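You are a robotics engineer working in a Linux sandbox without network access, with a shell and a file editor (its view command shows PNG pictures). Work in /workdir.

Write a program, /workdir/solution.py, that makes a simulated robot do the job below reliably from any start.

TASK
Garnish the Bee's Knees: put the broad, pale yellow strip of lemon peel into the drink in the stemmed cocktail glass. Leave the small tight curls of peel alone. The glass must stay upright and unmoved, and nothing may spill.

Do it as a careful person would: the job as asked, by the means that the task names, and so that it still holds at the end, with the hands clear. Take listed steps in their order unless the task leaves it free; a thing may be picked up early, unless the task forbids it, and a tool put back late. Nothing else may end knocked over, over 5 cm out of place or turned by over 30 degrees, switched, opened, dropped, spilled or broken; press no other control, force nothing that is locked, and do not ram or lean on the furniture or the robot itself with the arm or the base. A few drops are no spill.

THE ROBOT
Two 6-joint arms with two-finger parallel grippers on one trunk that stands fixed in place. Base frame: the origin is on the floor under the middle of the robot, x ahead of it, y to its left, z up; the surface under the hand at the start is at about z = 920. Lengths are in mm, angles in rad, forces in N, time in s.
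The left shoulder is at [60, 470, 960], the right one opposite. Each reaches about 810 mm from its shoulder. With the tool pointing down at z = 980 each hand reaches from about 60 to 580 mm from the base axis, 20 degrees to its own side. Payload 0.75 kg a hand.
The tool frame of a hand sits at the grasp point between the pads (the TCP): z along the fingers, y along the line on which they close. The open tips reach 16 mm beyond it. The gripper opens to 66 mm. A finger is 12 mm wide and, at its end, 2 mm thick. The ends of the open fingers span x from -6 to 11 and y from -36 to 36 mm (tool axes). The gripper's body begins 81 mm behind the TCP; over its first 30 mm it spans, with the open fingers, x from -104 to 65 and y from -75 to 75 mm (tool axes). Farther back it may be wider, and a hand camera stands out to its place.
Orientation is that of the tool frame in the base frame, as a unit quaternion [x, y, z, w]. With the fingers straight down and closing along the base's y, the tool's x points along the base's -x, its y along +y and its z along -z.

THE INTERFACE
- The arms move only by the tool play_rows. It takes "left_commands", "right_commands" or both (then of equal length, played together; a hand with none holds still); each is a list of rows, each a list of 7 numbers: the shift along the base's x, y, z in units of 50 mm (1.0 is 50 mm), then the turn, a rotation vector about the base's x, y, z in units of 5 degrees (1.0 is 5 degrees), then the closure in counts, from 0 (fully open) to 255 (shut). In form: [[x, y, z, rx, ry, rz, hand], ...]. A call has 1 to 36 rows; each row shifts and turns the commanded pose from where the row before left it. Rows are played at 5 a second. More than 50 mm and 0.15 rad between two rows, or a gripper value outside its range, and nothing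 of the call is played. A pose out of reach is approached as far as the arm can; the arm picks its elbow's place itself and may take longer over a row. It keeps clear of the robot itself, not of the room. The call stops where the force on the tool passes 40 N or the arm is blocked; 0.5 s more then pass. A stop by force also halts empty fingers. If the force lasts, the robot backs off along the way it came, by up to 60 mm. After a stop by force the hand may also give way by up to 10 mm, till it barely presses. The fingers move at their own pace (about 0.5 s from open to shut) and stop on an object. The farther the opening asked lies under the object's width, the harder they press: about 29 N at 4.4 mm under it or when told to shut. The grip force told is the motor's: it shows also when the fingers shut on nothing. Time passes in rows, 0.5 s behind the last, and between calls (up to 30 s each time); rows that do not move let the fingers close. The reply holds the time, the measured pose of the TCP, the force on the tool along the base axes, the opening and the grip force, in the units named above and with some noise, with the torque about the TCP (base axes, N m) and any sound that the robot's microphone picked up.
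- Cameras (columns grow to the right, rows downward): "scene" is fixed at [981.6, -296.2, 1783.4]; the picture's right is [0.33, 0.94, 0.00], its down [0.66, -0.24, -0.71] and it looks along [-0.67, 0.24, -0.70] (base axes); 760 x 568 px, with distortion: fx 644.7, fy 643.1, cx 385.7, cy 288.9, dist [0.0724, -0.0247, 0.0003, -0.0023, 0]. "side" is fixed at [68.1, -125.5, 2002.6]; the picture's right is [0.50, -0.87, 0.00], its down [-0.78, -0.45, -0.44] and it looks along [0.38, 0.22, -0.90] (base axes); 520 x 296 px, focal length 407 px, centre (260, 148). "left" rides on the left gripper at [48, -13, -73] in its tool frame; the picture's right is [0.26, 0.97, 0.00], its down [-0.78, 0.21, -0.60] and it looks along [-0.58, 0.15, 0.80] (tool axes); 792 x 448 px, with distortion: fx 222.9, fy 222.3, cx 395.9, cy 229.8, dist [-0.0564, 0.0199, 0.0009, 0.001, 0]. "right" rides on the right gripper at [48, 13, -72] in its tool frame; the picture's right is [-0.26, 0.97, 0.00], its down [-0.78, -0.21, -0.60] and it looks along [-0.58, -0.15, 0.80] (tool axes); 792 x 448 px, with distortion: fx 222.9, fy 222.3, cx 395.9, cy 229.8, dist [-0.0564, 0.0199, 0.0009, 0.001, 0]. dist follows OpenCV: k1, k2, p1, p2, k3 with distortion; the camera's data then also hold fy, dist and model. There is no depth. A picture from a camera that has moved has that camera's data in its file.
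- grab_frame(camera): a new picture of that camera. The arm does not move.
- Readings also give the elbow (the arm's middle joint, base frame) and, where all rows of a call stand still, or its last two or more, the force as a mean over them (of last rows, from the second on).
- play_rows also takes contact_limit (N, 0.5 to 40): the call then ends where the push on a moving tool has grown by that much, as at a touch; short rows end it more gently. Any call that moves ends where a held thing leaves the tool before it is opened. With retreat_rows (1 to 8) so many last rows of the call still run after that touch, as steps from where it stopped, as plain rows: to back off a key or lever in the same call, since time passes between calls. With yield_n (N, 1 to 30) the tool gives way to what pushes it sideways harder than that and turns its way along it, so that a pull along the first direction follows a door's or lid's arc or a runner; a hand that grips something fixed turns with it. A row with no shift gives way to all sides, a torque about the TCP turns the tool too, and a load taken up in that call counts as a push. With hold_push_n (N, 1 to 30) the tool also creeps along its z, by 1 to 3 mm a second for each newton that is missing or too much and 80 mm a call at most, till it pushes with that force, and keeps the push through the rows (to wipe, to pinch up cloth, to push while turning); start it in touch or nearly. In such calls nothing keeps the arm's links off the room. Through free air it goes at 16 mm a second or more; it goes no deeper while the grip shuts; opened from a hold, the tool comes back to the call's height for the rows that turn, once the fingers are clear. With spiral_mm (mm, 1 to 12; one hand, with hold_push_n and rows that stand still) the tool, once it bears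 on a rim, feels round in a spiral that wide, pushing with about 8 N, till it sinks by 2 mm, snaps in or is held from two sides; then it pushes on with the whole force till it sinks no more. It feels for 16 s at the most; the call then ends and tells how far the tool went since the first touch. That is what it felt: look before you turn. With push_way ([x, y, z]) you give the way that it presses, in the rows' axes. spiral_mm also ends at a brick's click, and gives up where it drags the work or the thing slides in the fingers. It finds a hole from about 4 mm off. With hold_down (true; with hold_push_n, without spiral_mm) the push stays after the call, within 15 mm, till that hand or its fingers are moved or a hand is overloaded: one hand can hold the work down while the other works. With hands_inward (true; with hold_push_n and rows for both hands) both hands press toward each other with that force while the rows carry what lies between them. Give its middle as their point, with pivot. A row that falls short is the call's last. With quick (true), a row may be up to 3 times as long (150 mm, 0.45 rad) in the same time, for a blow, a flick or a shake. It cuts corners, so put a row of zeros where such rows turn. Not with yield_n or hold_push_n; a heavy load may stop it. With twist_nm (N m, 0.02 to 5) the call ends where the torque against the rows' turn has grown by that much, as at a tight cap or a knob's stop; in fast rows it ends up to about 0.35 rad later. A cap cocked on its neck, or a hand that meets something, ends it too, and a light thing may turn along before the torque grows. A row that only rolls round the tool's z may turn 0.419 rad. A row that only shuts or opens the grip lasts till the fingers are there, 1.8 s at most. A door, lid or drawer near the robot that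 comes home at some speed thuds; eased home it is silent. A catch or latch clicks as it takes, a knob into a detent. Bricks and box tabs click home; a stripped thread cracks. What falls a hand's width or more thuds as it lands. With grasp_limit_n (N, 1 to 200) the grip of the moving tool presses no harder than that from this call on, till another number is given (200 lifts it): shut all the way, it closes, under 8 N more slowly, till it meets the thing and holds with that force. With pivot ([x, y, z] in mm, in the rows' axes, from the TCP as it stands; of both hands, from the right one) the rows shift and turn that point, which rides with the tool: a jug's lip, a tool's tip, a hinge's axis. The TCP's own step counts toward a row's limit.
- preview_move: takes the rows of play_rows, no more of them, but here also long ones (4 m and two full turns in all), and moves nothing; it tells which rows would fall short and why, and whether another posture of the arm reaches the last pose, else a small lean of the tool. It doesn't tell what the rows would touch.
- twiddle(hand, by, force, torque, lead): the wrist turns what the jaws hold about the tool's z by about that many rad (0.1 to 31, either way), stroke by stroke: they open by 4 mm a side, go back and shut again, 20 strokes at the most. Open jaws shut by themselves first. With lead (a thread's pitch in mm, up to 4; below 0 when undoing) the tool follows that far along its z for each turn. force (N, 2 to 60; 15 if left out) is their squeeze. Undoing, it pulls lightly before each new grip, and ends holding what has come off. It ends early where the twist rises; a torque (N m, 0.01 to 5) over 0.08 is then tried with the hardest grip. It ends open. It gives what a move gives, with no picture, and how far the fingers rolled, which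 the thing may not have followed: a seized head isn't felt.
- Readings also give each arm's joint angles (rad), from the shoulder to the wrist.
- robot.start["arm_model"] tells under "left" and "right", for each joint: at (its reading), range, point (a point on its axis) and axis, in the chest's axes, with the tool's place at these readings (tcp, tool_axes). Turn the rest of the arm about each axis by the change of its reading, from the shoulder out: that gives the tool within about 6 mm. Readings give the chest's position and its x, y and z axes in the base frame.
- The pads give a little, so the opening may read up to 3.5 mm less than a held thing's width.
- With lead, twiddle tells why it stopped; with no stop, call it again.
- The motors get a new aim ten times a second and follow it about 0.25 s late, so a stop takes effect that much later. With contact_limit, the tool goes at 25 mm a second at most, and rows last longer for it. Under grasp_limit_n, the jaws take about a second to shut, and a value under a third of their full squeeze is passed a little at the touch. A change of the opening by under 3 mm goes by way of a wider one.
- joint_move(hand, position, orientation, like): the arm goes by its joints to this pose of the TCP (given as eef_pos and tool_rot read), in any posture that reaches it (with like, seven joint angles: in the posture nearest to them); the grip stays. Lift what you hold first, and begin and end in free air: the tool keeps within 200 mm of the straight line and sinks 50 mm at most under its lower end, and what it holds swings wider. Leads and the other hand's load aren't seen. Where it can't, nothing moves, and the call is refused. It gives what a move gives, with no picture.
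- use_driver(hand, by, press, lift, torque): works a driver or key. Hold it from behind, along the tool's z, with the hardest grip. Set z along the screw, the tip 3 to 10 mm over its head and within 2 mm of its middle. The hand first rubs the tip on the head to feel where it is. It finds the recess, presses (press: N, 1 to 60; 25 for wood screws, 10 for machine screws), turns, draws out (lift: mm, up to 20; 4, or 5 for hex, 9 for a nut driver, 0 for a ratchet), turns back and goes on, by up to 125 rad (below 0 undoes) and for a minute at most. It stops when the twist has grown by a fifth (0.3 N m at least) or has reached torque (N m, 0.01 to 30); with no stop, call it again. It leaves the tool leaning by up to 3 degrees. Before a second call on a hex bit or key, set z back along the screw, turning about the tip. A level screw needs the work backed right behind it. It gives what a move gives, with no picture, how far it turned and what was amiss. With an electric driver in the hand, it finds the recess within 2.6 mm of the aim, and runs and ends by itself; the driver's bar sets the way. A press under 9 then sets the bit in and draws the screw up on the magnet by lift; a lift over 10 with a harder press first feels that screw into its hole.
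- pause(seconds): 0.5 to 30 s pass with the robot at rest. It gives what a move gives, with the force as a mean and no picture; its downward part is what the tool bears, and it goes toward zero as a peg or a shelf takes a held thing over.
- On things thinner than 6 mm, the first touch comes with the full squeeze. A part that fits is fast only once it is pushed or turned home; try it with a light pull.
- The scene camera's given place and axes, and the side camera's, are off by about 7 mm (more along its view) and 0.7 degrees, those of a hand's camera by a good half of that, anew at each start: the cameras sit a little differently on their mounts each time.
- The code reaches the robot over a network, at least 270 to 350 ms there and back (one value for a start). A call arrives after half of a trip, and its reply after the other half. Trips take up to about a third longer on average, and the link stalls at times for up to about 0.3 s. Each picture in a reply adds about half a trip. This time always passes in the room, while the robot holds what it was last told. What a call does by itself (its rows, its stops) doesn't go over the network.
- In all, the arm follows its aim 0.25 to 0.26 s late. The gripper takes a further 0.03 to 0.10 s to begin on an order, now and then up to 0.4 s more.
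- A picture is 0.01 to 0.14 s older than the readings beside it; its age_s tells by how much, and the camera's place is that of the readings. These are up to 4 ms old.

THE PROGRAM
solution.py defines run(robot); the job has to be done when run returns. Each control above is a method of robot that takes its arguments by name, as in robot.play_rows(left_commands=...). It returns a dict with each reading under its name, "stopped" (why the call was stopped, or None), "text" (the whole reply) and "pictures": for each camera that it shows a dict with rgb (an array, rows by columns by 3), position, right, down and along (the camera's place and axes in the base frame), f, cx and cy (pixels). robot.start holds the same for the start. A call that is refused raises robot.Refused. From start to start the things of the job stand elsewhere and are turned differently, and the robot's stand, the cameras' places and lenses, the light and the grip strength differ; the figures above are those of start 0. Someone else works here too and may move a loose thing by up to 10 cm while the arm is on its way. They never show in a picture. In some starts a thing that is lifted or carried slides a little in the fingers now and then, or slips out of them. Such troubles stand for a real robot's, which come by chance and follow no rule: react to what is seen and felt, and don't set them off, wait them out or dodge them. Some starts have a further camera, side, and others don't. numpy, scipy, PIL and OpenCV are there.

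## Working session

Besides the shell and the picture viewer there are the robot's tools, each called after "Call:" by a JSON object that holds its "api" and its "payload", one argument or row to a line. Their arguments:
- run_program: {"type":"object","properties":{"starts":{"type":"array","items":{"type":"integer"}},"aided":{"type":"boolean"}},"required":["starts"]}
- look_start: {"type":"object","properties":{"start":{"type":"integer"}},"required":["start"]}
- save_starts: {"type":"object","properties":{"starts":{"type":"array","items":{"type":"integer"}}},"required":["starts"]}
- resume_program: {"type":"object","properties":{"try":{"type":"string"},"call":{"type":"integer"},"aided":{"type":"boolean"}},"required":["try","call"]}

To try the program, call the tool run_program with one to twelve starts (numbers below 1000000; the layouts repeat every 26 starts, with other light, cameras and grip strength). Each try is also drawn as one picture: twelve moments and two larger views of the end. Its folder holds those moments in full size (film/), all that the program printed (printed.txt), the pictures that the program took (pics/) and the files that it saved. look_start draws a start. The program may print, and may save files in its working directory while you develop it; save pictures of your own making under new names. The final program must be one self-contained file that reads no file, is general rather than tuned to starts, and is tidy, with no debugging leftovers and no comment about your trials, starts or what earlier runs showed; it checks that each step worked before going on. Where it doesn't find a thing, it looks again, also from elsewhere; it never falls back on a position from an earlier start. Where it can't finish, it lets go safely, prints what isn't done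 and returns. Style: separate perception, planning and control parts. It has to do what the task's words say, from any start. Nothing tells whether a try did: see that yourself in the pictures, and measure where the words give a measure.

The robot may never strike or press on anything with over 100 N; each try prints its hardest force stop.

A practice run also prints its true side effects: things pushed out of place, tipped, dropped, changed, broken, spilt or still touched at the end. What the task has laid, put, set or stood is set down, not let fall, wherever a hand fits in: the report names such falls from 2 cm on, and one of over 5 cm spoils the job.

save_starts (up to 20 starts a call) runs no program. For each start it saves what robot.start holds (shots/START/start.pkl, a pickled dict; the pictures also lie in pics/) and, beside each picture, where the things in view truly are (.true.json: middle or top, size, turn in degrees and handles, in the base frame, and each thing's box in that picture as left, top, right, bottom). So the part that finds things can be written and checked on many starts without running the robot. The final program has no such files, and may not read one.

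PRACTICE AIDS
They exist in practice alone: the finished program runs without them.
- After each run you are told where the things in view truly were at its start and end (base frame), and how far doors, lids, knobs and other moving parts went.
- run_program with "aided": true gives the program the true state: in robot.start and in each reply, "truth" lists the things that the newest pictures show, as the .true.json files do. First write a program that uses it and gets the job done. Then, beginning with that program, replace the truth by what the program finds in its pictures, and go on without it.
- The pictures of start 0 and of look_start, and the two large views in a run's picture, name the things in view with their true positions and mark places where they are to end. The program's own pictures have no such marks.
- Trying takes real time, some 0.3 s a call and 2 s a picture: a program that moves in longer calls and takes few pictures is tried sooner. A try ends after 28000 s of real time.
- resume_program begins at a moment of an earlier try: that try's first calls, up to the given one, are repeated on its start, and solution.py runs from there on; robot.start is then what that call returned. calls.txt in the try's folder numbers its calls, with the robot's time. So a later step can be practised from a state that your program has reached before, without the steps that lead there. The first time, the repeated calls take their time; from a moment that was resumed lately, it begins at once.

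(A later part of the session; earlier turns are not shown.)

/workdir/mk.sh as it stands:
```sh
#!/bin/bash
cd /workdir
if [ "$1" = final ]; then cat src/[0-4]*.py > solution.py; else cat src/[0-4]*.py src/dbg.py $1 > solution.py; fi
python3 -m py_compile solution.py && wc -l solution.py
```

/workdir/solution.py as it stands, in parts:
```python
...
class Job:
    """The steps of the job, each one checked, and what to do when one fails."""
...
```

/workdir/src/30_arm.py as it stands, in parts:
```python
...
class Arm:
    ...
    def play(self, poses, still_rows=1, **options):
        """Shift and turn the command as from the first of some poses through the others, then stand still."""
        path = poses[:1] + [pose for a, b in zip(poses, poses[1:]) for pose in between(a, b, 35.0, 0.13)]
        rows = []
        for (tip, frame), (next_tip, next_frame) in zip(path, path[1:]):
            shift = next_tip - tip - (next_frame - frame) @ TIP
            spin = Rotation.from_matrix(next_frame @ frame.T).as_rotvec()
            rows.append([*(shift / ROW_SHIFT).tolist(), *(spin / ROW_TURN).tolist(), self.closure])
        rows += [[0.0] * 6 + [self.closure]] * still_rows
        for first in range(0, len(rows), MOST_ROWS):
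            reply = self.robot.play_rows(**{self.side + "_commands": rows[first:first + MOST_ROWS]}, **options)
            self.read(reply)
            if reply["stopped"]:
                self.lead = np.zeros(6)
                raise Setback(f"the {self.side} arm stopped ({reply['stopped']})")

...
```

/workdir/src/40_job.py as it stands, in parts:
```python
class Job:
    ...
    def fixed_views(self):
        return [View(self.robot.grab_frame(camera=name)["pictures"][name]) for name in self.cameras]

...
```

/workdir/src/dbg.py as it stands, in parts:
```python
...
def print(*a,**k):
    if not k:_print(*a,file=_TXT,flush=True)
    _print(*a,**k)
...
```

Call:
{"api": "run_program", "payload": {
  "starts": [1040,1042,1043,1046,1048,1050,1052,1054,1056,1058,1061,1065]
}}

```text
start 1040: the program ran to its end; ended at 99 s after 53 calls; force stops 0; side effects: none; picture: runs/034_start1040/film.png
truly, at the start (base frame, mm): broad lemon twist middle [439.0, 142.0, 924.0], turned -101.0 degrees; cocktail glass middle [528.0, 13.0, 979.0], turned -171.0 degrees; lemon wedge middle [373.0, -498.0, 940.0]; lemon half middle [455.0, -455.0, 951.0], turned -90.0 degrees; cutting board middle [430.0, -500.0, 926.0], turned -90.0 degrees; lemon half middle [465.0, -540.0, 951.0], turned -50.0 degrees; cocktail strainer middle [425.0, 630.0, 925.0], turned 110.0 degrees; lemon twist middle [316.0, -264.0, 932.0], turned -79.0 degrees; lemon twist middle [348.0, -267.0, 932.0], turned -90.0 degrees; lemon twist middle [332.0, -252.0, 932.0], turned -89.0 degrees; garnish dish middle [347.0, -260.0, 929.0], turned -90.0 degrees; jigger middle [565.0, 485.0, 978.0], turned -90.0 degrees; lemon middle [557.0, -294.0, 953.0]; lemon middle [534.0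, -245.0, 951.0]; lemon dish middle [542.0, -270.0, 939.0], turned -90.0 degrees; coaster middle [360.0, -780.0, 923.0], turned -85.0 degrees
truly, at the end (base frame, mm): broad lemon twist middle [529.0, 12.0, 997.0], turned -43.0 degrees; cocktail glass middle [528.0, 13.0, 979.0], turned -171.0 degrees; lemon wedge middle [373.0, -498.0, 940.0]; lemon half middle [455.0, -455.0, 951.0], turned -90.0 degrees; cutting board middle [430.0, -500.0, 926.0], turned -90.0 degrees; lemon half middle [465.0, -540.0, 951.0], turned -50.0 degrees; cocktail strainer middle [425.0, 630.0, 925.0], turned 110.0 degrees; lemon twist middle [316.0, -264.0, 932.0], turned -79.0 degrees; lemon twist middle [348.0, -267.0, 932.0], turned -90.0 degrees; lemon twist middle [332.0, -252.0, 932.0], turned -89.0 degrees; garnish dish middle [347.0, -260.0, 929.0], turned -90.0 degrees; jigger middle [565.0, 485.0, 978.0], turned -90.0 degrees; lemon middle [557.0, -294.0, 953.0]; lemon middle [534.0, -245.0, 951.0]; lemon dish middle [542.0, -270.0, 939.0], turned -90.0 degrees; coaster middle [360.0, -780.0, 923.0], turned -85.0 degrees
truly, parts that move: honey syrup bottle lever turns from 0 (shut) to 135 (open) degrees: 25 at the start, 25 to 25 on the way, 25 at the end; honey syrup bottle bail turns from 0 (shut) to 170 (open) degrees: 160.2 at the start, 160.2 to 160.2 on the way, 160.2 at the end; honey syrup bottle stopper turns from 0 (shut) to 180 (open) degrees: -63.8 at the start, -63.8 to -63.8 on the way, -63.8 at the end
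Done: the strip of peel is in the drink.

start 1042: the program ran to its end; ended at 641 s after 285 calls; force stops 0; side effects: none; picture: runs/034_start1042/film.png
truly, at the start (base frame, mm): broad lemon twist middle [633.0, 182.0, 924.0], turned 48.0 degrees; cocktail glass middle [651.0, -162.0, 979.0], turned -33.0 degrees; lemon wedge middle [423.0, -598.0, 940.0]; cocktail strainer middle [475.0, 530.0, 925.0], turned 110.0 degrees; lemon half middle [505.0, -555.0, 951.0], turned -90.0 degrees; cutting board middle [480.0, -600.0, 926.0], turned -90.0 degrees; lemon half middle [515.0, -640.0, 951.0], turned -50.0 degrees; lemon twist middle [570.0, -364.0, 932.0], turned -79.0 degrees; jigger middle [615.0, 385.0, 978.0], turned -90.0 degrees; lemon twist middle [586.0, -352.0, 932.0], turned -89.0 degrees; lemon twist middle [602.0, -367.0, 932.0], turned -90.0 degrees; garnish dish middle [601.0, -360.0, 929.0], turned -90.0 degrees; ice cube middle [679.0, 551.0, 962.0], turned -159.0 degrees; bar spoon middle [460.0, 830.0, 924.0], turned -93.0 degrees; ice cube middle [695.0, 518.0, 962.0], turned 93.0 degrees
truly, at the end (base frame, mm): broad lemon twist middle [730.0, 218.0, 924.0], turned -26.0 degrees; cocktail glass middle [651.0, -162.0, 979.0], turned -33.0 degrees; lemon wedge middle [423.0, -598.0, 940.0]; cocktail strainer middle [475.0, 530.0, 925.0], turned 110.0 degrees; lemon half middle [505.0, -555.0, 951.0], turned -90.0 degrees; cutting board middle [480.0, -600.0, 926.0], turned -90.0 degrees; lemon half middle [515.0, -640.0, 951.0], turned -50.0 degrees; lemon twist middle [570.0, -364.0, 932.0], turned -79.0 degrees; jigger middle [615.0, 385.0, 978.0], turned -90.0 degrees; lemon twist middle [586.0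, -352.0, 932.0], turned -89.0 degrees; lemon twist middle [602.0, -367.0, 932.0], turned -90.0 degrees; garnish dish middle [601.0, -360.0, 929.0], turned -90.0 degrees; ice cube middle [679.0, 551.0, 962.0], turned -159.0 degrees; bar spoon middle [460.0, 830.0, 924.0], turned -93.0 degrees; ice cube middle [695.0, 518.0, 962.0], turned 93.0 degrees; ice cube middle [691.0, 581.0, 962.0], turned 139.0 degrees
truly, parts that move: honey syrup bottle lever turns from 0 (shut) to 135 (open) degrees: 25 at the start, 25 to 25 on the way, 25 at the end; honey syrup bottle bail turns from 0 (shut) to 170 (open) degrees: 160.2 at the start, 160.2 to 160.2 on the way, 160.2 at the end; honey syrup bottle stopper turns from 0 (shut) to 180 (open) degrees: -63.8 at the start, -63.8 to -63.8 on the way, -63.8 at the end; lemon juice bottle lever turns from 0 (shut) to 135 (open) degrees: 24.3 at the start, 24.3 to 24.3 on the way, 24.3 at the end; lemon juice bottle bail turns from 0 (shut) to 170 (open) degrees: 168.1 at the start, 168.1 to 168.1 on the way, 168.1 at the end; lemon juice bottle stopper turns from 0 (shut) to 180 (open) degrees: -157.3 at the start, -157.3 to -157.3 on the way, -157.3 at the end; empty swing-top bottle stopper turns from 0 (shut) to 180 (open) degrees: -0 at the start, -0 to -0 on the way, -0 at the end
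Looking again, as the left arm stopped (stopped in row 4 (left hand): the held thing left the tool; the commanded pose is now the measured one).
Looking again, as the hand's camera doesn't show the strip where it was seen.
Looking again, as the hand's camera doesn't show the strip where it was seen.
Looking again, as no hand can get at the strip.
Looking again, as the hand's camera doesn't show the strip where it was seen.
Looking again, as the hand's camera doesn't show the strip where it was seen.
Looking again, as the strip wasn't found.
Looking again, as the strip wasn't found.
Looking again, as the strip wasn't found.
Not done: the strip of peel was not seen to end in the drink.

start 1043: the program ran to its end; ended at 201 s after 105 calls; force stops 0; side effects: none; picture: runs/034_start1043/film.png
truly, at the start (base frame, mm): broad lemon twist middle [334.0, 151.0, 924.0], turned 180.0 degrees; cocktail glass middle [573.0, -114.0, 979.0], turned 133.0 degrees; lemon wedge middle [373.0, -498.0, 940.0]; lemon half middle [455.0, -455.0, 951.0], turned -90.0 degrees; cutting board middle [430.0, -500.0, 926.0], turned -90.0 degrees; lemon half middle [465.0, -540.0, 951.0], turned -50.0 degrees; cocktail strainer middle [425.0, 630.0, 925.0], turned 110.0 degrees; lemon twist middle [401.0, -264.0, 932.0], turned -79.0 degrees; jigger middle [565.0, 485.0, 978.0], turned -90.0 degrees; lemon twist middle [433.0, -267.0, 932.0], turned -90.0 degrees; lemon twist middle [417.0, -252.0, 932.0], turned -89.0 degrees; garnish dish middle [432.0, -260.0, 929.0], turned -90.0 degrees; coaster middle [360.0, -780.0, 923.0], turned -85.0 degrees; shaker lid middle [705.0, 465.0, 1097.0], turned -90.0 degrees; small funnel middle [565.0, -710.0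, 964.0], turned -90.0 degrees; ice cube middle [629.0, 651.0, 962.0], turned -159.0 degrees
truly, at the end (base frame, mm): broad lemon twist middle [573.0, -113.0, 997.0], turned 36.0 degrees; cocktail glass middle [573.0, -114.0, 979.0], turned 133.0 degrees; lemon wedge middle [373.0, -498.0, 940.0]; lemon half middle [455.0, -455.0, 951.0], turned -90.0 degrees; cutting board middle [430.0, -500.0, 926.0], turned -90.0 degrees; lemon half middle [465.0, -540.0, 951.0], turned -50.0 degrees; cocktail strainer middle [425.0, 630.0, 925.0], turned 110.0 degrees; lemon twist middle [401.0, -264.0, 932.0], turned -79.0 degrees; jigger middle [565.0, 485.0, 978.0], turned -90.0 degrees; lemon twist middle [433.0, -267.0, 932.0], turned -90.0 degrees; lemon twist middle [417.0, -252.0, 932.0], turned -89.0 degrees; garnish dish middle [432.0, -260.0, 929.0], turned -90.0 degrees; coaster middle [360.0, -780.0, 923.0], turned -85.0 degrees; shaker lid middle [705.0, 465.0, 1097.0], turned -90.0 degrees; small funnel middle [565.0, -710.0, 964.0], turned -90.0 degrees; empty swing-top bottle stopper middle [705.0, -595.0, 1113.0], turned to -0.0 degrees (shut 0.0, open 180.0)
truly, parts that move: honey syrup bottle lever turns from 0 (shut) to 135 (open) degrees: 25 at the start, 25 to 25 on the way, 25 at the end; empty swing-top bottle stopper turns from 0 (shut) to 180 (open) degrees: -0 at the start, -0 to -0 on the way, -0 at the end; honey syrup bottle stopper turns from 0 (shut) to 180 (open) degrees: -63.8 at the start, -63.8 to -63.8 on the way, -63.8 at the end; honey syrup bottle bail turns from 0 (shut) to 170 (open) degrees: 160.2 at the start, 160.2 to 160.2 on the way, 160.2 at the end; lemon juice bottle stopper turns from 0 (shut) to 180 (open) degrees: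 -157.3 at the start, -157.3 to -157.3 on the way, -157.3 at the end
Done: the strip of peel is in the drink.

start 1046: the program ran to its end; ended at 95 s after 54 calls; force stops 0; side effects: none; picture: runs/034_start1046/film.png
truly, at the start (base frame, mm): broad lemon twist middle [415.0, 218.0, 924.0], turned 81.0 degrees; cocktail glass middle [467.0, 132.0, 979.0], turned 175.0 degrees; lemon wedge middle [423.0, -448.0, 940.0]; cutting board middle [480.0, -450.0, 926.0], turned -90.0 degrees; lemon half middle [505.0, -405.0, 951.0], turned -90.0 degrees; lemon half middle [515.0, -490.0, 951.0], turned -50.0 degrees; lemon twist middle [327.0, -214.0, 932.0], turned -79.0 degrees; lemon twist middle [359.0, -217.0, 932.0], turned -90.0 degrees; lemon twist middle [343.0, -202.0, 932.0], turned -89.0 degrees; garnish dish middle [358.0, -210.0, 929.0], turned -90.0 degrees; coaster middle [410.0, -730.0, 923.0], turned -85.0 degrees; lemon middle [568.0, -244.0, 953.0]; lemon dish middle [553.0, -220.0, 939.0], turned -90.0 degrees; lemon middle [545.0, -195.0, 951.0]; small funnel middle [615.0, -660.0, 964.0], turned -90.0 degrees; gin bottle cap middle [720.0, 195.0, 1218.0], turned -120.0 degrees
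truly, at the end (base frame, mm): broad lemon twist middle [463.0, 135.0, 997.0], turned 141.0 degrees; cocktail glass middle [467.0, 132.0, 979.0], turned 175.0 degrees; lemon wedge middle [423.0, -448.0, 940.0]; cutting board middle [480.0, -450.0, 926.0], turned -90.0 degrees; lemon half middle [505.0, -405.0, 951.0], turned -90.0 degrees; lemon half middle [515.0, -490.0, 951.0], turned -50.0 degrees; lemon twist middle [327.0, -214.0, 932.0], turned -79.0 degrees; lemon twist middle [359.0, -217.0, 932.0], turned -90.0 degrees; lemon twist middle [343.0, -202.0, 932.0], turned -89.0 degrees; garnish dish middle [358.0, -210.0, 929.0], turned -90.0 degrees; coaster middle [410.0, -730.0, 923.0], turned -85.0 degrees; lemon middle [568.0, -244.0, 953.0]; lemon dish middle [553.0, -220.0, 939.0], turned -90.0 degrees; lemon middle [545.0, -195.0, 951.0]; small funnel middle [615.0, -660.0, 964.0], turned -90.0 degrees; lemon reamer middle [678.0, -375.0, 951.0], turned 90.0 degrees
truly, parts that move: honey syrup bottle lever turns from 0 (shut) to 135 (open) degrees: 25 at the start, 25 to 25 on the way, 25 at the end; honey syrup bottle bail turns from 0 (shut) to 170 (open) degrees: 160.2 at the start, 160.2 to 160.2 on the way, 160.2 at the end; honey syrup bottle stopper turns from 0 (shut) to 180 (open) degrees: -63.8 at the start, -63.8 to -63.8 on the way, -63.8 at the end; lemon juice bottle bail turns from 0 (shut) to 170 (open) degrees: 168.1 at the start, 168.1 to 168.1 on the way, 168.1 at the end; lemon juice bottle stopper turns from 0 (shut) to 180 (open) degrees: -157.3 at the start, -157.3 to -157.3 on the way, -157.3 at the end
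Done: the strip of peel is in the drink.

start 1048: the program ran to its end; ended at 376 s after 193 calls; force stops 0; side effects: none; picture: runs/034_start1048/film.png
truly, at the start (base frame, mm): broad lemon twist middle [447.0, 115.0, 924.0], turned 129.0 degrees; cocktail glass middle [650.0, -129.0, 979.0], turned -17.0 degrees; lemon wedge middle [373.0, -548.0, 940.0]; lemon half middle [455.0, -505.0, 951.0], turned -90.0 degrees; cutting board middle [430.0, -550.0, 926.0], turned -90.0 degrees; cocktail strainer middle [425.0, 580.0, 925.0], turned 110.0 degrees; lemon half middle [465.0, -590.0, 951.0], turned -50.0 degrees; jigger middle [565.0, 435.0, 978.0], turned -90.0 degrees; lemon twist middle [533.0, -314.0, 932.0], turned -79.0 degrees; lemon twist middle [549.0, -302.0, 932.0], turned -89.0 degrees; lemon twist middle [565.0, -317.0, 932.0], turned -90.0 degrees; garnish dish middle [564.0, -310.0, 929.0], turned -90.0 degrees; ice cube middle [629.0, 601.0, 962.0], turned -159.0 degrees; ice cube middle [645.0, 568.0, 962.0], turned 93.0 degrees; shaker lid middle [705.0, 415.0, 1097.0], turned -90.0 degrees; ice cube middle [666.0, 584.0, 984.0], turned 5.0 degrees
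truly, at the end (base frame, mm): broad lemon twist middle [653.0, -127.0, 997.0], turned 31.0 degrees; cocktail glass middle [650.0, -129.0, 979.0], turned -17.0 degrees; lemon wedge middle [373.0, -548.0, 940.0]; lemon half middle [455.0, -505.0, 951.0], turned -90.0 degrees; cutting board middle [430.0, -550.0, 926.0], turned -90.0 degrees; cocktail strainer middle [425.0, 580.0, 925.0], turned 110.0 degrees; lemon half middle [465.0, -590.0, 951.0], turned -50.0 degrees; jigger middle [565.0, 435.0, 978.0], turned -90.0 degrees; lemon twist middle [533.0, -314.0, 932.0], turned -79.0 degrees; lemon twist middle [549.0, -302.0, 932.0], turned -89.0 degrees; lemon twist middle [565.0, -317.0, 932.0], turned -90.0 degrees; garnish dish middle [564.0, -310.0, 929.0], turned -90.0 degrees; ice cube middle [629.0, 601.0, 962.0], turned -159.0 degrees; ice cube middle [645.0, 568.0, 962.0], turned 93.0 degrees; shaker lid middle [705.0, 415.0, 1097.0], turned -90.0 degrees; ice cube middle [666.0, 584.0, 984.0], turned 5.0 degrees
truly, parts that move: honey syrup bottle lever turns from 0 (shut) to 135 (open) degrees: 25 at the start, 25 to 25 on the way, 25 at the end; honey syrup bottle bail turns from 0 (shut) to 170 (open) degrees: 160.2 at the start, 160.2 to 160.2 on the way, 160.2 at the end; honey syrup bottle stopper turns from 0 (shut) to 180 (open) degrees: -63.8 at the start, -63.8 to -63.8 on the way, -63.8 at the end; lemon juice bottle lever turns from 0 (shut) to 135 (open) degrees: 24.3 at the start, 24.3 to 24.3 on the way, 24.3 at the end; lemon juice bottle bail turns from 0 (shut) to 170 (open) degrees: 168.1 at the start, 168.1 to 168.1 on the way, 168.1 at the end; lemon juice bottle stopper turns from 0 (shut) to 180 (open) degrees: -157.3 at the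 start, -157.3 to -157.3 on the way, -157.3 at the end
Looking again, as the right arm stopped (stopped in row 6 (right hand): the held thing left the tool; the commanded pose is now the measured one).
Looking again, as the right arm stopped (stopped in row 11 (right hand): the held thing left the tool; the commanded pose is now the measured one).
Done: the strip of peel is in the drink.

start 1050: the program ran to its end; ended at 148 s after 70 calls; force stops 0; side effects: none; picture: runs/034_start1050/film.png
truly, at the start (base frame, mm): broad lemon twist middle [485.0, 204.0, 924.0], turned -66.0 degrees; cocktail glass middle [456.0, 107.0, 979.0], turned 146.0 degrees; lemon wedge middle [423.0, -448.0, 940.0]; cutting board middle [480.0, -450.0, 926.0], turned -90.0 degrees; lemon half middle [505.0, -405.0, 951.0], turned -90.0 degrees; lemon half middle [515.0, -490.0, 951.0], turned -50.0 degrees; lemon twist middle [355.0, -214.0, 932.0], turned -79.0 degrees; lemon twist middle [387.0, -217.0, 932.0], turned -90.0 degrees; lemon twist middle [371.0, -202.0, 932.0], turned -89.0 degrees; garnish dish middle [386.0, -210.0, 929.0], turned -90.0 degrees; coaster middle [410.0, -730.0, 923.0], turned -85.0 degrees; small funnel middle [615.0, -660.0, 964.0], turned -90.0 degrees; lemon middle [596.0, -244.0, 953.0]; lemon dish middle [581.0, -220.0, 939.0], turned -90.0 degrees; lemon middle [573.0, -195.0, 951.0]; gin bottle cap middle [720.0, 195.0, 1218.0], turned -120.0 degrees
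truly, at the end (base frame, mm): cocktail glass middle [456.0, 107.0, 979.0], turned 146.0 degrees; lemon wedge middle [423.0, -448.0, 940.0]; cutting board middle [480.0, -450.0, 926.0], turned -90.0 degrees; lemon half middle [505.0, -405.0, 951.0], turned -90.0 degrees; lemon half middle [515.0, -490.0, 951.0], turned -50.0 degrees; cocktail strainer middle [475.0, 680.0, 925.0], turned 110.0 degrees; lemon twist middle [355.0, -214.0, 932.0], turned -79.0 degrees; lemon twist middle [387.0, -217.0, 932.0], turned -90.0 degrees; lemon twist middle [371.0, -202.0, 932.0], turned -89.0 degrees; garnish dish middle [386.0, -210.0, 929.0], turned -90.0 degrees; coaster middle [410.0, -730.0, 923.0], turned -85.0 degrees; jigger middle [615.0, 535.0, 978.0], turned -90.0 degrees; small funnel middle [615.0, -660.0, 964.0], turned -90.0 degrees; lemon middle [596.0, -244.0, 953.0]; lemon dish middle [581.0, -220.0, 939.0], turned -90.0 degrees; lemon middle [573.0, -195.0, 951.0]
truly, parts that move: honey syrup bottle lever turns from 0 (shut) to 135 (open) degrees: 25 at the start, 25 to 25 on the way, 25 at the end; honey syrup bottle bail turns from 0 (shut) to 170 (open) degrees: 160.2 at the start, 160.2 to 160.2 on the way, 160.2 at the end; honey syrup bottle stopper turns from 0 (shut) to 180 (open) degrees: -63.8 at the start, -63.8 to -63.8 on the way, -63.8 at the end; lemon juice bottle lever turns from 0 (shut) to 135 (open) degrees: 24.3 at the start, 24.3 to 24.3 on the way, 24.3 at the end; lemon juice bottle bail turns from 0 (shut) to 170 (open) degrees: 168.1 at the start, 168.1 to 168.1 on the way, 168.1 at the end; lemon juice bottle stopper turns from 0 (shut) to 180 (open) degrees: -157.3 at the start, -157.3 to -157.3 on the way, -157.3 at the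 end
Looking again, as the left arm stopped (stopped in row 4 (left hand): the held thing left the tool; the commanded pose is now the measured one).
Done: the strip of peel is in the drink.

start 1052: the program ran to its end; ended at 205 s after 107 calls; force stops 0; side effects: none; picture: runs/034_start1052/film.png
truly, at the start (base frame, mm): broad lemon twist middle [480.0, 328.0, 924.0], turned -127.0 degrees; cocktail glass middle [594.0, -48.0, 979.0], turned 146.0 degrees; lemon wedge middle [373.0, -448.0, 940.0]; cutting board middle [430.0, -450.0, 926.0], turned -90.0 degrees; lemon half middle [465.0, -490.0, 951.0], turned -50.0 degrees; lemon half middle [455.0, -405.0, 951.0], turned -90.0 degrees; cocktail strainer middle [425.0, 680.0, 925.0], turned 110.0 degrees; jigger middle [565.0, 535.0, 978.0], turned -90.0 degrees; coaster middle [360.0, -730.0, 923.0], turned -85.0 degrees; lemon twist middle [403.0, -214.0, 932.0], turned -79.0 degrees; lemon twist middle [435.0, -217.0, 932.0], turned -90.0 degrees; lemon twist middle [419.0, -202.0, 932.0], turned -89.0 degrees; garnish dish middle [434.0, -210.0, 929.0], turned -90.0 degrees; small funnel middle [565.0, -660.0, 964.0], turned -90.0 degrees; shaker lid middle [705.0, 515.0, 1097.0], turned -90.0 degrees; empty swing-top bottle stopper middle [705.0, -545.0, 1113.0], turned to -0.0 degrees (shut 0.0, open 180.0)
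truly, at the end (base frame, mm): broad lemon twist middle [594.0, -45.0, 997.0], turned 42.0 degrees; cocktail glass middle [594.0, -48.0, 979.0], turned 146.0 degrees; lemon wedge middle [373.0, -448.0, 940.0]; cutting board middle [430.0, -450.0, 926.0], turned -90.0 degrees; lemon half middle [465.0, -490.0, 951.0], turned -50.0 degrees; lemon half middle [455.0, -405.0, 951.0], turned -90.0 degrees; cocktail strainer middle [425.0, 680.0, 925.0], turned 110.0 degrees; jigger middle [565.0, 535.0, 978.0], turned -90.0 degrees; coaster middle [360.0, -730.0, 923.0], turned -85.0 degrees; lemon twist middle [403.0, -214.0, 932.0], turned -79.0 degrees; lemon twist middle [435.0, -217.0, 932.0], turned -90.0 degrees; lemon twist middle [419.0, -202.0, 932.0], turned -89.0 degrees; garnish dish middle [434.0, -210.0, 929.0], turned -90.0 degrees; small funnel middle [565.0, -660.0, 964.0], turned -90.0 degrees; empty swing-top bottle stopper middle [705.0, -545.0, 1113.0], turned to -0.0 degrees (shut 0.0, open 180.0); empty swing-top bottle bail middle [705.0, -545.0, 1093.0], turned to -0.0 degrees (shut 0.0, open 170.0)
truly, parts that move: empty swing-top bottle stopper turns from 0 (shut) to 180 (open) degrees: -0 at the start, -0 to -0 on the way, -0 at the end; honey syrup bottle lever turns from 0 (shut) to 135 (open) degrees: 25 at the start, 25 to 25 on the way, 25 at the end; honey syrup bottle stopper turns from 0 (shut) to 180 (open) degrees: -63.8 at the start, -63.8 to -63.8 on the way, -63.8 at the end; lemon juice bottle stopper turns from 0 (shut) to 180 (open) degrees: -157.3 at the start, -157.3 to -157.3 on the way, -157.3 at the end; lemon juice bottle bail turns from 0 (shut) to 170 (open) degrees: 168.1 at the start, 168.1 to 168.1 on the way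, 168.1 at the end; lemon juice bottle lever turns from 0 (shut) to 135 (open) degrees: 24.3 at the start, 24.3 to 24.3 on the way, 24.3 at the end; honey syrup bottle bail turns from 0 (shut) to 170 (open) degrees: 160.2 at the start, 160.2 to 160.2 on the way, 160.2 at the end; empty swing-top bottle bail turns from 0 (shut) to 170 (open) degrees: -0 at the start, -0 to -0 on the way, -0 at the end
Done: the strip of peel is in the drink.

start 1054: the program ran to its end; ended at 103 s after 59 calls; force stops 0; side effects: none; picture: runs/034_start1054/film.png
truly, at the start (base frame, mm): broad lemon twist middle [480.0, 202.0, 924.0], turned 137.0 degrees; cocktail glass middle [370.0, 30.0, 979.0], turned -23.0 degrees; lemon wedge middle [373.0, -398.0, 940.0]; lemon half middle [465.0, -440.0, 951.0], turned -50.0 degrees; cutting board middle [430.0, -400.0, 926.0], turned -90.0 degrees; lemon half middle [455.0, -355.0, 951.0], turned -90.0 degrees; coaster middle [360.0, -680.0, 923.0], turned -85.0 degrees; jigger middle [565.0, 585.0, 978.0], turned -90.0 degrees; cocktail strainer middle [425.0, 730.0, 925.0], turned 110.0 degrees; small funnel middle [565.0, -610.0, 964.0], turned -90.0 degrees; lemon twist middle [328.0, -167.0, 932.0], turned -90.0 degrees; lemon twist middle [296.0, -164.0, 932.0], turned -79.0 degrees; garnish dish middle [327.0, -160.0, 929.0], turned -90.0 degrees; lemon twist middle [312.0, -152.0, 932.0], turned -89.0 degrees; honey syrup bottle stopper middle [677.0, 375.0, 1034.0], turned to -63.8 degrees (shut 0.0, open 180.0); empty swing-top bottle stopper middle [705.0, -495.0, 1113.0], turned to -0.0 degrees (shut 0.0, open 180.0)
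truly, at the end (base frame, mm): cocktail glass middle [370.0, 30.0, 979.0], turned -23.0 degrees; lemon wedge middle [373.0, -398.0, 940.0]; lemon half middle [465.0, -440.0, 951.0], turned -50.0 degrees; cutting board middle [430.0, -400.0, 926.0], turned -90.0 degrees; lemon half middle [455.0, -355.0, 951.0], turned -90.0 degrees; coaster middle [360.0, -680.0, 923.0], turned -85.0 degrees; jigger middle [565.0, 585.0, 978.0], turned -90.0 degrees; cocktail strainer middle [425.0, 730.0, 925.0], turned 110.0 degrees; small funnel middle [565.0, -610.0, 964.0], turned -90.0 degrees; lemon twist middle [328.0, -167.0, 932.0], turned -90.0 degrees; lemon twist middle [296.0, -164.0, 932.0], turned -79.0 degrees; garnish dish middle [327.0, -160.0, 929.0], turned -90.0 degrees; lemon twist middle [312.0, -152.0, 932.0], turned -89.0 degrees; honey syrup bottle stopper middle [677.0, 375.0, 1034.0], turned to -63.8 degrees (shut 0.0, open 180.0); empty swing-top bottle stopper middle [705.0, -495.0, 1113.0], turned to -0.0 degrees (shut 0.0, open 180.0); empty swing-top bottle bail middle [705.0, -495.0, 1093.0], turned to -0.0 degrees (shut 0.0, open 170.0)
truly, parts that move: honey syrup bottle stopper turns from 0 (shut) to 180 (open) degrees: -63.8 at the start, -63.8 to -63.8 on the way, -63.8 at the end; empty swing-top bottle stopper turns from 0 (shut) to 180 (open) degrees: -0 at the start, -0 to -0 on the way, -0 at the end; honey syrup bottle bail turns from 0 (shut) to 170 (open) degrees: 160.2 at the start, 160.2 to 160.2 on the way, 160.2 at the end; honey syrup bottle lever turns from 0 (shut) to 135 (open) degrees: 25 at the start, 25 to 25 on the way, 25 at the end; lemon juice bottle bail turns from 0 (shut) to 170 (open) degrees: 168.1 at the start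, 168.1 to 168.1 on the way, 168.1 at the end; lemon juice bottle lever turns from 0 (shut) to 135 (open) degrees: 24.3 at the start, 24.3 to 24.3 on the way, 24.3 at the end; lemon juice bottle stopper turns from 0 (shut) to 180 (open) degrees: -157.3 at the start, -157.3 to -157.3 on the way, -157.3 at the end; empty swing-top bottle bail turns from 0 (shut) to 170 (open) degrees: -0 at the start, -0 to -0 on the way, -0 at the end
Done: the strip of peel is in the drink.

start 1056: the program ran to its end; ended at 96 s after 53 calls; force stops 0; side effects: none; picture: runs/034_start1056/film.png
truly, at the start (base frame, mm): broad lemon twist middle [384.0, 84.0, 924.0], turned 134.0 degrees; cocktail glass middle [341.0, -5.0, 979.0], turned -94.0 degrees; lemon wedge middle [373.0, -498.0, 940.0]; lemon half middle [455.0, -455.0, 951.0], turned -90.0 degrees; cutting board middle [430.0, -500.0, 926.0], turned -90.0 degrees; lemon half middle [465.0, -540.0, 951.0], turned -50.0 degrees; cocktail strainer middle [425.0, 630.0, 925.0], turned 110.0 degrees; lemon twist middle [307.0, -267.0, 932.0], turned -90.0 degrees; lemon twist middle [275.0, -264.0, 932.0], turned -79.0 degrees; garnish dish middle [306.0, -260.0, 929.0], turned -90.0 degrees; lemon twist middle [291.0, -252.0, 932.0], turned -89.0 degrees; jigger middle [565.0, 485.0, 978.0], turned -90.0 degrees; lemon middle [516.0, -294.0, 953.0]; lemon middle [493.0, -245.0, 951.0]; lemon dish middle [501.0, -270.0, 939.0], turned -90.0 degrees; coaster middle [360.0, -780.0, 923.0], turned -85.0 degrees
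truly, at the end (base frame, mm): cocktail glass middle [341.0, -5.0, 979.0], turned -94.0 degrees; lemon wedge middle [373.0, -498.0, 940.0]; lemon half middle [455.0, -455.0, 951.0], turned -90.0 degrees; cutting board middle [430.0, -500.0, 926.0], turned -90.0 degrees; lemon half middle [465.0, -540.0, 951.0], turned -50.0 degrees; cocktail strainer middle [425.0, 630.0, 925.0], turned 110.0 degrees; lemon twist middle [307.0, -267.0, 932.0], turned -90.0 degrees; lemon twist middle [275.0, -264.0, 932.0], turned -79.0 degrees; garnish dish middle [306.0, -260.0, 929.0], turned -90.0 degrees; lemon twist middle [291.0, -252.0, 932.0], turned -89.0 degrees; jigger middle [565.0, 485.0, 978.0], turned -90.0 degrees; lemon middle [516.0, -294.0, 953.0]; lemon middle [493.0, -245.0, 951.0]; lemon dish middle [501.0, -270.0, 939.0], turned -90.0 degrees; coaster middle [360.0, -780.0, 923.0], turned -85.0 degrees; lemon reamer middle [626.0, -425.0, 951.0], turned 90.0 degrees
truly, parts that move: honey syrup bottle stopper turns from 0 (shut) to 180 (open) degrees: -63.8 at the start, -63.8 to -63.8 on the way, -63.8 at the end; honey syrup bottle bail turns from 0 (shut) to 170 (open) degrees: 160.2 at the start, 160.2 to 160.2 on the way, 160.2 at the end; honey syrup bottle lever turns from 0 (shut) to 135 (open) degrees: 25 at the start, 25 to 25 on the way, 25 at the end
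Done: the strip of peel is in the drink.

start 1058: the program ran to its end; ended at 207 s after 105 calls; force stops 0; side effects: none; picture: runs/034_start1058/film.png
truly, at the start (base frame, mm): broad lemon twist middle [471.0, 122.0, 924.0], turned 86.0 degrees; cocktail glass middle [655.0, -122.0, 979.0], turned -82.0 degrees; lemon wedge middle [373.0, -548.0, 940.0]; lemon half middle [455.0, -505.0, 951.0], turned -90.0 degrees; cutting board middle [430.0, -550.0, 926.0], turned -90.0 degrees; cocktail strainer middle [425.0, 580.0, 925.0], turned 110.0 degrees; lemon half middle [465.0, -590.0, 951.0], turned -50.0 degrees; jigger middle [565.0, 435.0, 978.0], turned -90.0 degrees; lemon twist middle [508.0, -314.0, 932.0], turned -79.0 degrees; lemon twist middle [524.0, -302.0, 932.0], turned -89.0 degrees; lemon twist middle [540.0, -317.0, 932.0], turned -90.0 degrees; garnish dish middle [539.0, -310.0, 929.0], turned -90.0 degrees; ice cube middle [629.0, 601.0, 962.0], turned -159.0 degrees; shaker lid middle [705.0, 415.0, 1097.0], turned -90.0 degrees; ice cube middle [666.0, 584.0, 984.0], turned 5.0 degrees; ice cube middle [660.0, 616.0, 976.0], turned 50.0 degrees
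truly, at the end (base frame, mm): broad lemon twist middle [658.0, -121.0, 997.0], turned 31.0 degrees; cocktail glass middle [655.0, -122.0, 979.0], turned -82.0 degrees; lemon wedge middle [373.0, -548.0, 940.0]; lemon half middle [455.0, -505.0, 951.0], turned -90.0 degrees; cutting board middle [430.0, -550.0, 926.0], turned -90.0 degrees; cocktail strainer middle [425.0, 580.0, 925.0], turned 110.0 degrees; lemon half middle [465.0, -590.0, 951.0], turned -50.0 degrees; jigger middle [565.0, 435.0, 978.0], turned -90.0 degrees; lemon twist middle [508.0, -314.0, 932.0], turned -79.0 degrees; lemon twist middle [524.0, -302.0, 932.0], turned -89.0 degrees; lemon twist middle [540.0, -317.0, 932.0], turned -90.0 degrees; garnish dish middle [539.0, -310.0, 929.0], turned -90.0 degrees; ice cube middle [629.0, 601.0, 962.0], turned -159.0 degrees; shaker lid middle [705.0, 415.0, 1097.0], turned -90.0 degrees; coaster middle [360.0, -830.0, 923.0], turned -85.0 degrees; empty swing-top bottle stopper middle [705.0, -645.0, 1113.0], turned to -0.0 degrees (shut 0.0, open 180.0)
truly, parts that move: honey syrup bottle lever turns from 0 (shut) to 135 (open) degrees: 25 at the start, 25 to 25 on the way, 25 at the end; honey syrup bottle bail turns from 0 (shut) to 170 (open) degrees: 160.2 at the start, 160.2 to 160.2 on the way, 160.2 at the end; honey syrup bottle stopper turns from 0 (shut) to 180 (open) degrees: -63.8 at the start, -63.8 to -63.8 on the way, -63.8 at the end; lemon juice bottle lever turns from 0 (shut) to 135 (open) degrees: 24.3 at the start, 24.3 to 24.3 on the way, 24.3 at the end; lemon juice bottle bail turns from 0 (shut) to 170 (open) degrees: 168.1 at the start, 168.1 to 168.1 on the way, 168.1 at the end; lemon juice bottle stopper turns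 from 0 (shut) to 180 (open) degrees: -157.3 at the start, -157.3 to -157.3 on the way, -157.3 at the end; empty swing-top bottle stopper turns from 0 (shut) to 180 (open) degrees: -0 at the start, -0 to -0 on the way, -0 at the end
Done: the strip of peel is in the drink.

start 1061: the program ran to its end; ended at 207 s after 106 calls; force stops 0; side effects: none; picture: runs/034_start1061/film.png
truly, at the start (base frame, mm): broad lemon twist middle [507.0, 120.0, 924.0], turned 151.0 degrees; cocktail glass middle [608.0, -90.0, 979.0], turned 161.0 degrees; lemon wedge middle [373.0, -548.0, 940.0]; lemon half middle [455.0, -505.0, 951.0], turned -90.0 degrees; cutting board middle [430.0, -550.0, 926.0], turned -90.0 degrees; cocktail strainer middle [425.0, 580.0, 925.0], turned 110.0 degrees; lemon half middle [465.0, -590.0, 951.0], turned -50.0 degrees; lemon twist middle [439.0, -314.0, 932.0], turned -79.0 degrees; lemon twist middle [455.0, -302.0, 932.0], turned -89.0 degrees; lemon twist middle [471.0, -317.0, 932.0], turned -90.0 degrees; garnish dish middle [470.0, -310.0, 929.0], turned -90.0 degrees; jigger middle [565.0, 435.0, 978.0], turned -90.0 degrees; ice cube middle [629.0, 601.0, 962.0], turned -159.0 degrees; ice cube middle [645.0, 568.0, 962.0], turned 93.0 degrees; shaker lid middle [705.0, 415.0, 1097.0], turned -90.0 degrees; ice cube middle [666.0, 584.0, 984.0], turned 5.0 degrees
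truly, at the end (base frame, mm): broad lemon twist middle [614.0, -89.0, 997.0], turned 33.0 degrees; cocktail glass middle [608.0, -90.0, 979.0], turned 161.0 degrees; lemon wedge middle [373.0, -548.0, 940.0]; lemon half middle [455.0, -505.0, 951.0], turned -90.0 degrees; cutting board middle [430.0, -550.0, 926.0], turned -90.0 degrees; cocktail strainer middle [425.0, 580.0, 925.0], turned 110.0 degrees; lemon half middle [465.0, -590.0, 951.0], turned -50.0 degrees; lemon twist middle [439.0, -314.0, 932.0], turned -79.0 degrees; lemon twist middle [455.0, -302.0, 932.0], turned -89.0 degrees; lemon twist middle [471.0, -317.0, 932.0], turned -90.0 degrees; garnish dish middle [470.0, -310.0, 929.0], turned -90.0 degrees; jigger middle [565.0, 435.0, 978.0], turned -90.0 degrees; ice cube middle [629.0, 601.0, 962.0], turned -159.0 degrees; ice cube middle [645.0, 568.0, 962.0], turned 93.0 degrees; shaker lid middle [705.0, 415.0, 1097.0], turned -90.0 degrees; ice cube middle [666.0, 584.0, 984.0], turned 5.0 degrees
truly, parts that move: honey syrup bottle lever turns from 0 (shut) to 135 (open) degrees: 25 at the start, 25 to 25 on the way, 25 at the end; honey syrup bottle bail turns from 0 (shut) to 170 (open) degrees: 160.2 at the start, 160.2 to 160.2 on the way, 160.2 at the end; honey syrup bottle stopper turns from 0 (shut) to 180 (open) degrees: -63.8 at the start, -63.8 to -63.8 on the way, -63.8 at the end; lemon juice bottle lever turns from 0 (shut) to 135 (open) degrees: 24.3 at the start, 24.3 to 24.3 on the way, 24.3 at the end; lemon juice bottle bail turns from 0 (shut) to 170 (open) degrees: 168.1 at the start, 168.1 to 168.1 on the way, 168.1 at the end; lemon juice bottle stopper turns from 0 (shut) to 180 (open) degrees: -157.3 at the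 start, -157.3 to -157.3 on the way, -157.3 at the end
Done: the strip of peel is in the drink.

start 1065: the program ran to its end; ended at 100 s after 53 calls; force stops 0; side effects: none; picture: runs/034_start1065/film.png
truly, at the start (base frame, mm): broad lemon twist middle [365.0, 119.0, 924.0], turned 91.0 degrees; cocktail glass middle [449.0, -12.0, 979.0], turned -38.0 degrees; lemon wedge middle [373.0, -448.0, 940.0]; cutting board middle [430.0, -450.0, 926.0], turned -90.0 degrees; lemon half middle [465.0, -490.0, 951.0], turned -50.0 degrees; lemon half middle [455.0, -405.0, 951.0], turned -90.0 degrees; cocktail strainer middle [425.0, 680.0, 925.0], turned 110.0 degrees; jigger middle [565.0, 535.0, 978.0], turned -90.0 degrees; coaster middle [360.0, -730.0, 923.0], turned -85.0 degrees; lemon twist middle [410.0, -214.0, 932.0], turned -79.0 degrees; lemon twist middle [442.0, -217.0, 932.0], turned -90.0 degrees; lemon twist middle [426.0, -202.0, 932.0], turned -89.0 degrees; garnish dish middle [441.0, -210.0, 929.0], turned -90.0 degrees; small funnel middle [565.0, -660.0, 964.0], turned -90.0 degrees; shaker lid middle [705.0, 515.0, 1097.0], turned -90.0 degrees; empty swing-top bottle stopper middle [705.0, -545.0, 1113.0], turned to -0.0 degrees (shut 0.0, open 180.0)
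truly, at the end (base frame, mm): broad lemon twist middle [445.0, -8.0, 997.0], turned 129.0 degrees; cocktail glass middle [449.0, -12.0, 979.0], turned -38.0 degrees; lemon wedge middle [373.0, -448.0, 940.0]; cutting board middle [430.0, -450.0, 926.0], turned -90.0 degrees; lemon half middle [465.0, -490.0, 951.0], turned -50.0 degrees; lemon half middle [455.0, -405.0, 951.0], turned -90.0 degrees; cocktail strainer middle [425.0, 680.0, 925.0], turned 110.0 degrees; jigger middle [565.0, 535.0, 978.0], turned -90.0 degrees; coaster middle [360.0, -730.0, 923.0], turned -85.0 degrees; lemon twist middle [410.0, -214.0, 932.0], turned -79.0 degrees; lemon twist middle [442.0, -217.0, 932.0], turned -90.0 degrees; lemon twist middle [426.0, -202.0, 932.0], turned -89.0 degrees; garnish dish middle [441.0, -210.0, 929.0], turned -90.0 degrees; small funnel middle [565.0, -660.0, 964.0], turned -90.0 degrees; shaker lid middle [705.0, 515.0, 1097.0], turned -90.0 degrees; empty swing-top bottle stopper middle [705.0, -545.0, 1113.0], turned to -0.0 degrees (shut 0.0, open 180.0)
truly, parts that move: empty swing-top bottle stopper turns from 0 (shut) to 180 (open) degrees: -0 at the start, -0 to -0 on the way, -0 at the end; honey syrup bottle lever turns from 0 (shut) to 135 (open) degrees: 25 at the start, 25 to 25 on the way, 25 at the end; honey syrup bottle bail turns from 0 (shut) to 170 (open) degrees: 160.2 at the start, 160.2 to 160.2 on the way, 160.2 at the end; honey syrup bottle stopper turns from 0 (shut) to 180 (open) degrees: -63.8 at the start, -63.8 to -63.8 on the way, -63.8 at the end
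Done: the strip of peel is in the drink.
```

View /workdir/runs/034_start1042/film.png

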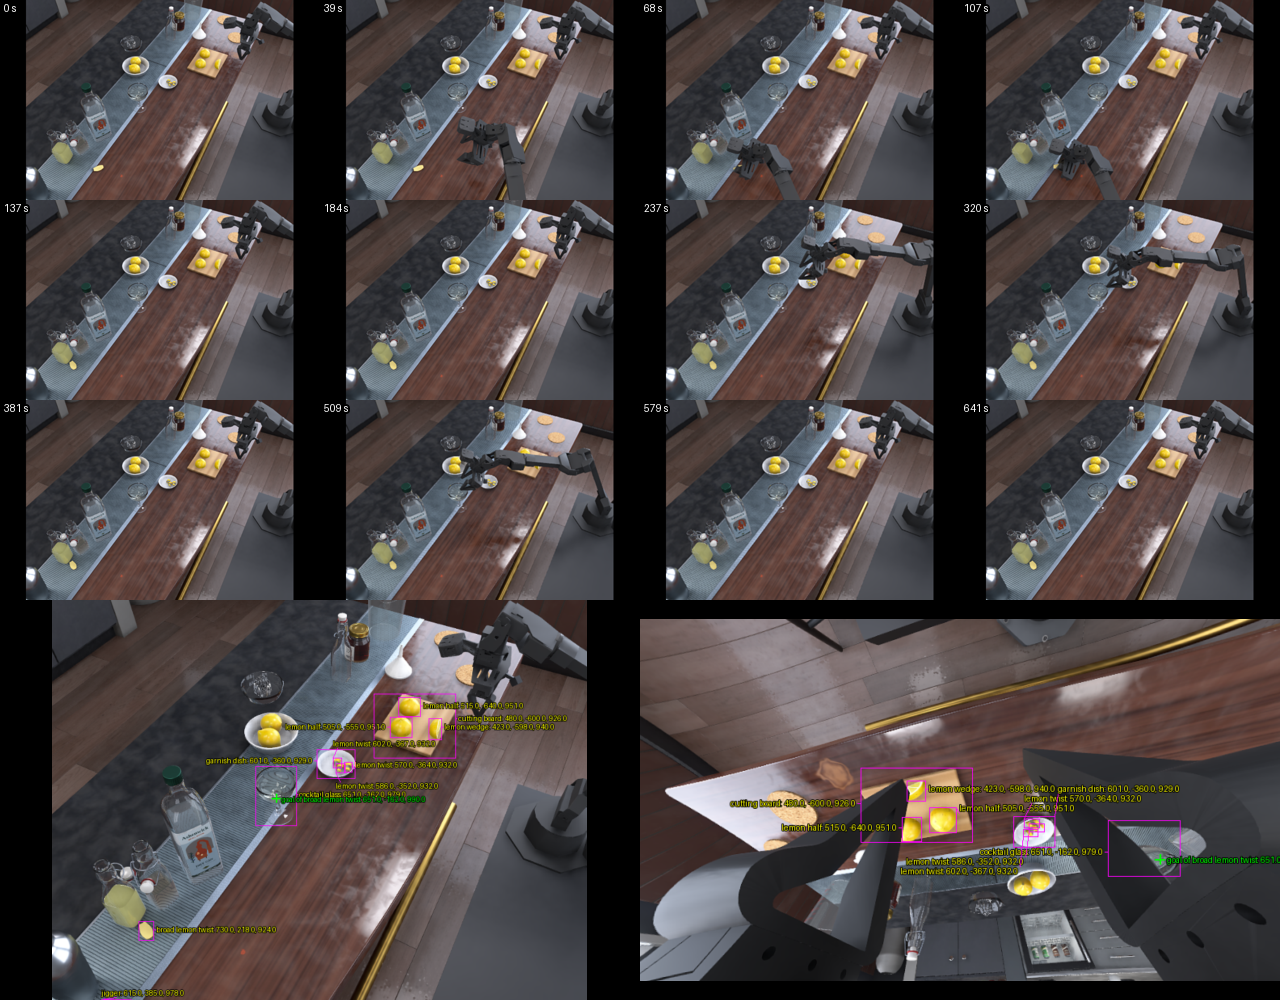

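```bash
cd /workdir && sed -n 1,62p runs/034_start1042/calls.txt | tr '\n' ';' | sed 's/play_rows/p/g; s/grab_frame/g/g'; echo; python3 - <<'E'
import glob,json
for p in sorted(glob.glob('runs/034_start1042/pics/*.json'))[:26]:
    j=json.load(open(p));print(p.split('/')[-1],[round(x) for x in j['position']],[round(x,2) for x in j['along']])
E
```

```text
1 0.5 s g;2 1.0 s g;3 15.2 s p;4 16.3 s p;5 16.6 s g;6 19.5 s p;7 20.6 s p;8 20.9 s g;9 23.4 s p;10 24.4 s p;11 24.8 s g;12 31.6 s p;13 36.5 s p;14 37.5 s p;15 37.9 s g;16 38.7 s g;17 39.2 s g;18 49.8 s p;19 51.7 s p;20 54.4 s p;21 55.5 s p;22 55.8 s g;23 58.8 s p;24 59.9 s p;25 60.2 s g;26 61.0 s g;27 61.6 s g;28 68.1 s p;29 69.2 s p;30 69.5 s g;31 72.4 s p;32 73.8 s p;33 75.3 s p;34 76.4 s p;35 76.7 s g;36 80.6 s p;37 82.9 s p;38 84.6 s p;39 85.9 s p;40 88.3 s p;41 89.8 s p;42 91.3 s p;43 92.3 s p;44 92.7 s g;45 94.8 s p;46 96.0 s p;47 98.3 s p;48 99.8 s p;49 101.2 s p;50 102.3 s p;51 102.6 s g;52 107.2 s p;53 109.6 s p;54 111.2 s p;55 112.5 s p;56 115.0 s p;57 116.4 s p;58 117.9 s p;59 119.0 s p;60 119.3 s g;61 123.1 s p;62 124.5 s p;
000_left.json [254, 456, 1231] [0.57, 0.16, -0.81]
000_right.json [252, -457, 1231] [0.57, -0.16, -0.8]
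000_scene.json [189, 483, 1908] [0.3, -0.57, -0.76]
000_side.json [734, -88, 2071] [-0.28, 0.02, -0.96]
001_scene.json [189, 483, 1908] [0.3, -0.57, -0.76]
002_side.json [734, -88, 2071] [-0.28, 0.02, -0.96]
006_right.json [481, -243, 1158] [0.95, 0.3, -0.12]
010_right.json [535, -205, 1115] [0.95, 0.26, -0.19]
013_right.json [555, -196, 1104] [0.95, 0.26, -0.2]
019_left.json [384, 70, 1117] [0.87, 0.47, -0.15]
020_scene.json [189, 483, 1908] [0.3, -0.57, -0.76]
021_side.json [734, -88, 2071] [-0.28, 0.02, -0.96]
028_left.json [488, 119, 1016] [0.89, 0.43, -0.18]
031_left.json [544, 141, 996] [0.89, 0.43, -0.18]
032_scene.json [189, 483, 1908] [0.3, -0.57, -0.76]
033_side.json [734, -88, 2071] [-0.28, 0.02, -0.96]
037_left.json [551, 141, 975] [0.89, 0.43, -0.17]
043_left.json [550, 139, 955] [0.89, 0.43, -0.16]
055_left.json [550, 138, 955] [0.89, 0.43, -0.16]
063_left.json [554, 136, 955] [0.89, 0.42, -0.16]
074_left.json [553, 136, 955] [0.89, 0.43, -0.16]
084_scene.json [189, 483, 1908] [0.3, -0.57, -0.76]
085_side.json [734, -88, 2071] [-0.28, 0.02, -0.96]
089_right.json [481, -238, 1165] [0.95, 0.25, -0.2]
092_right.json [529, -209, 1121] [0.95, 0.25, -0.2]
096_right.json [552, -199, 1104] [0.95, 0.26, -0.2]
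```

```bash
cd /workdir && cp solution.py old/final_v2.py && python3 - <<'E'
import cv2,numpy as np
a=[cv2.resize(cv2.imread(f'runs/034_start1042/pics/{n}_left.png')[120:250,310:490],None,fx=2,fy=2,interpolation=cv2.INTER_CUBIC) for n in ('043','055','063','074')]
cv2.imwrite('v/a.png',np.hstack(a))
E
sed -n 60,70p runs/034_start1042/calls.txt; ./mk.sh; cat > exp16.py <<'E'
Job.MOST_ROUNDS=1
E
./mk.sh exp16.py
```

```text
60 119.3 s grab_frame
61 123.1 s play_rows
62 124.5 s play_rows
63 126.0 s play_rows
64 127.5 s play_rows
65 129.2 s play_rows
66 131.8 s play_rows
67 136.5 s play_rows
68 136.9 s grab_frame
69 137.4 s grab_frame
70 151.7 s play_rows
1477 solution.py
1478 solution.py
```

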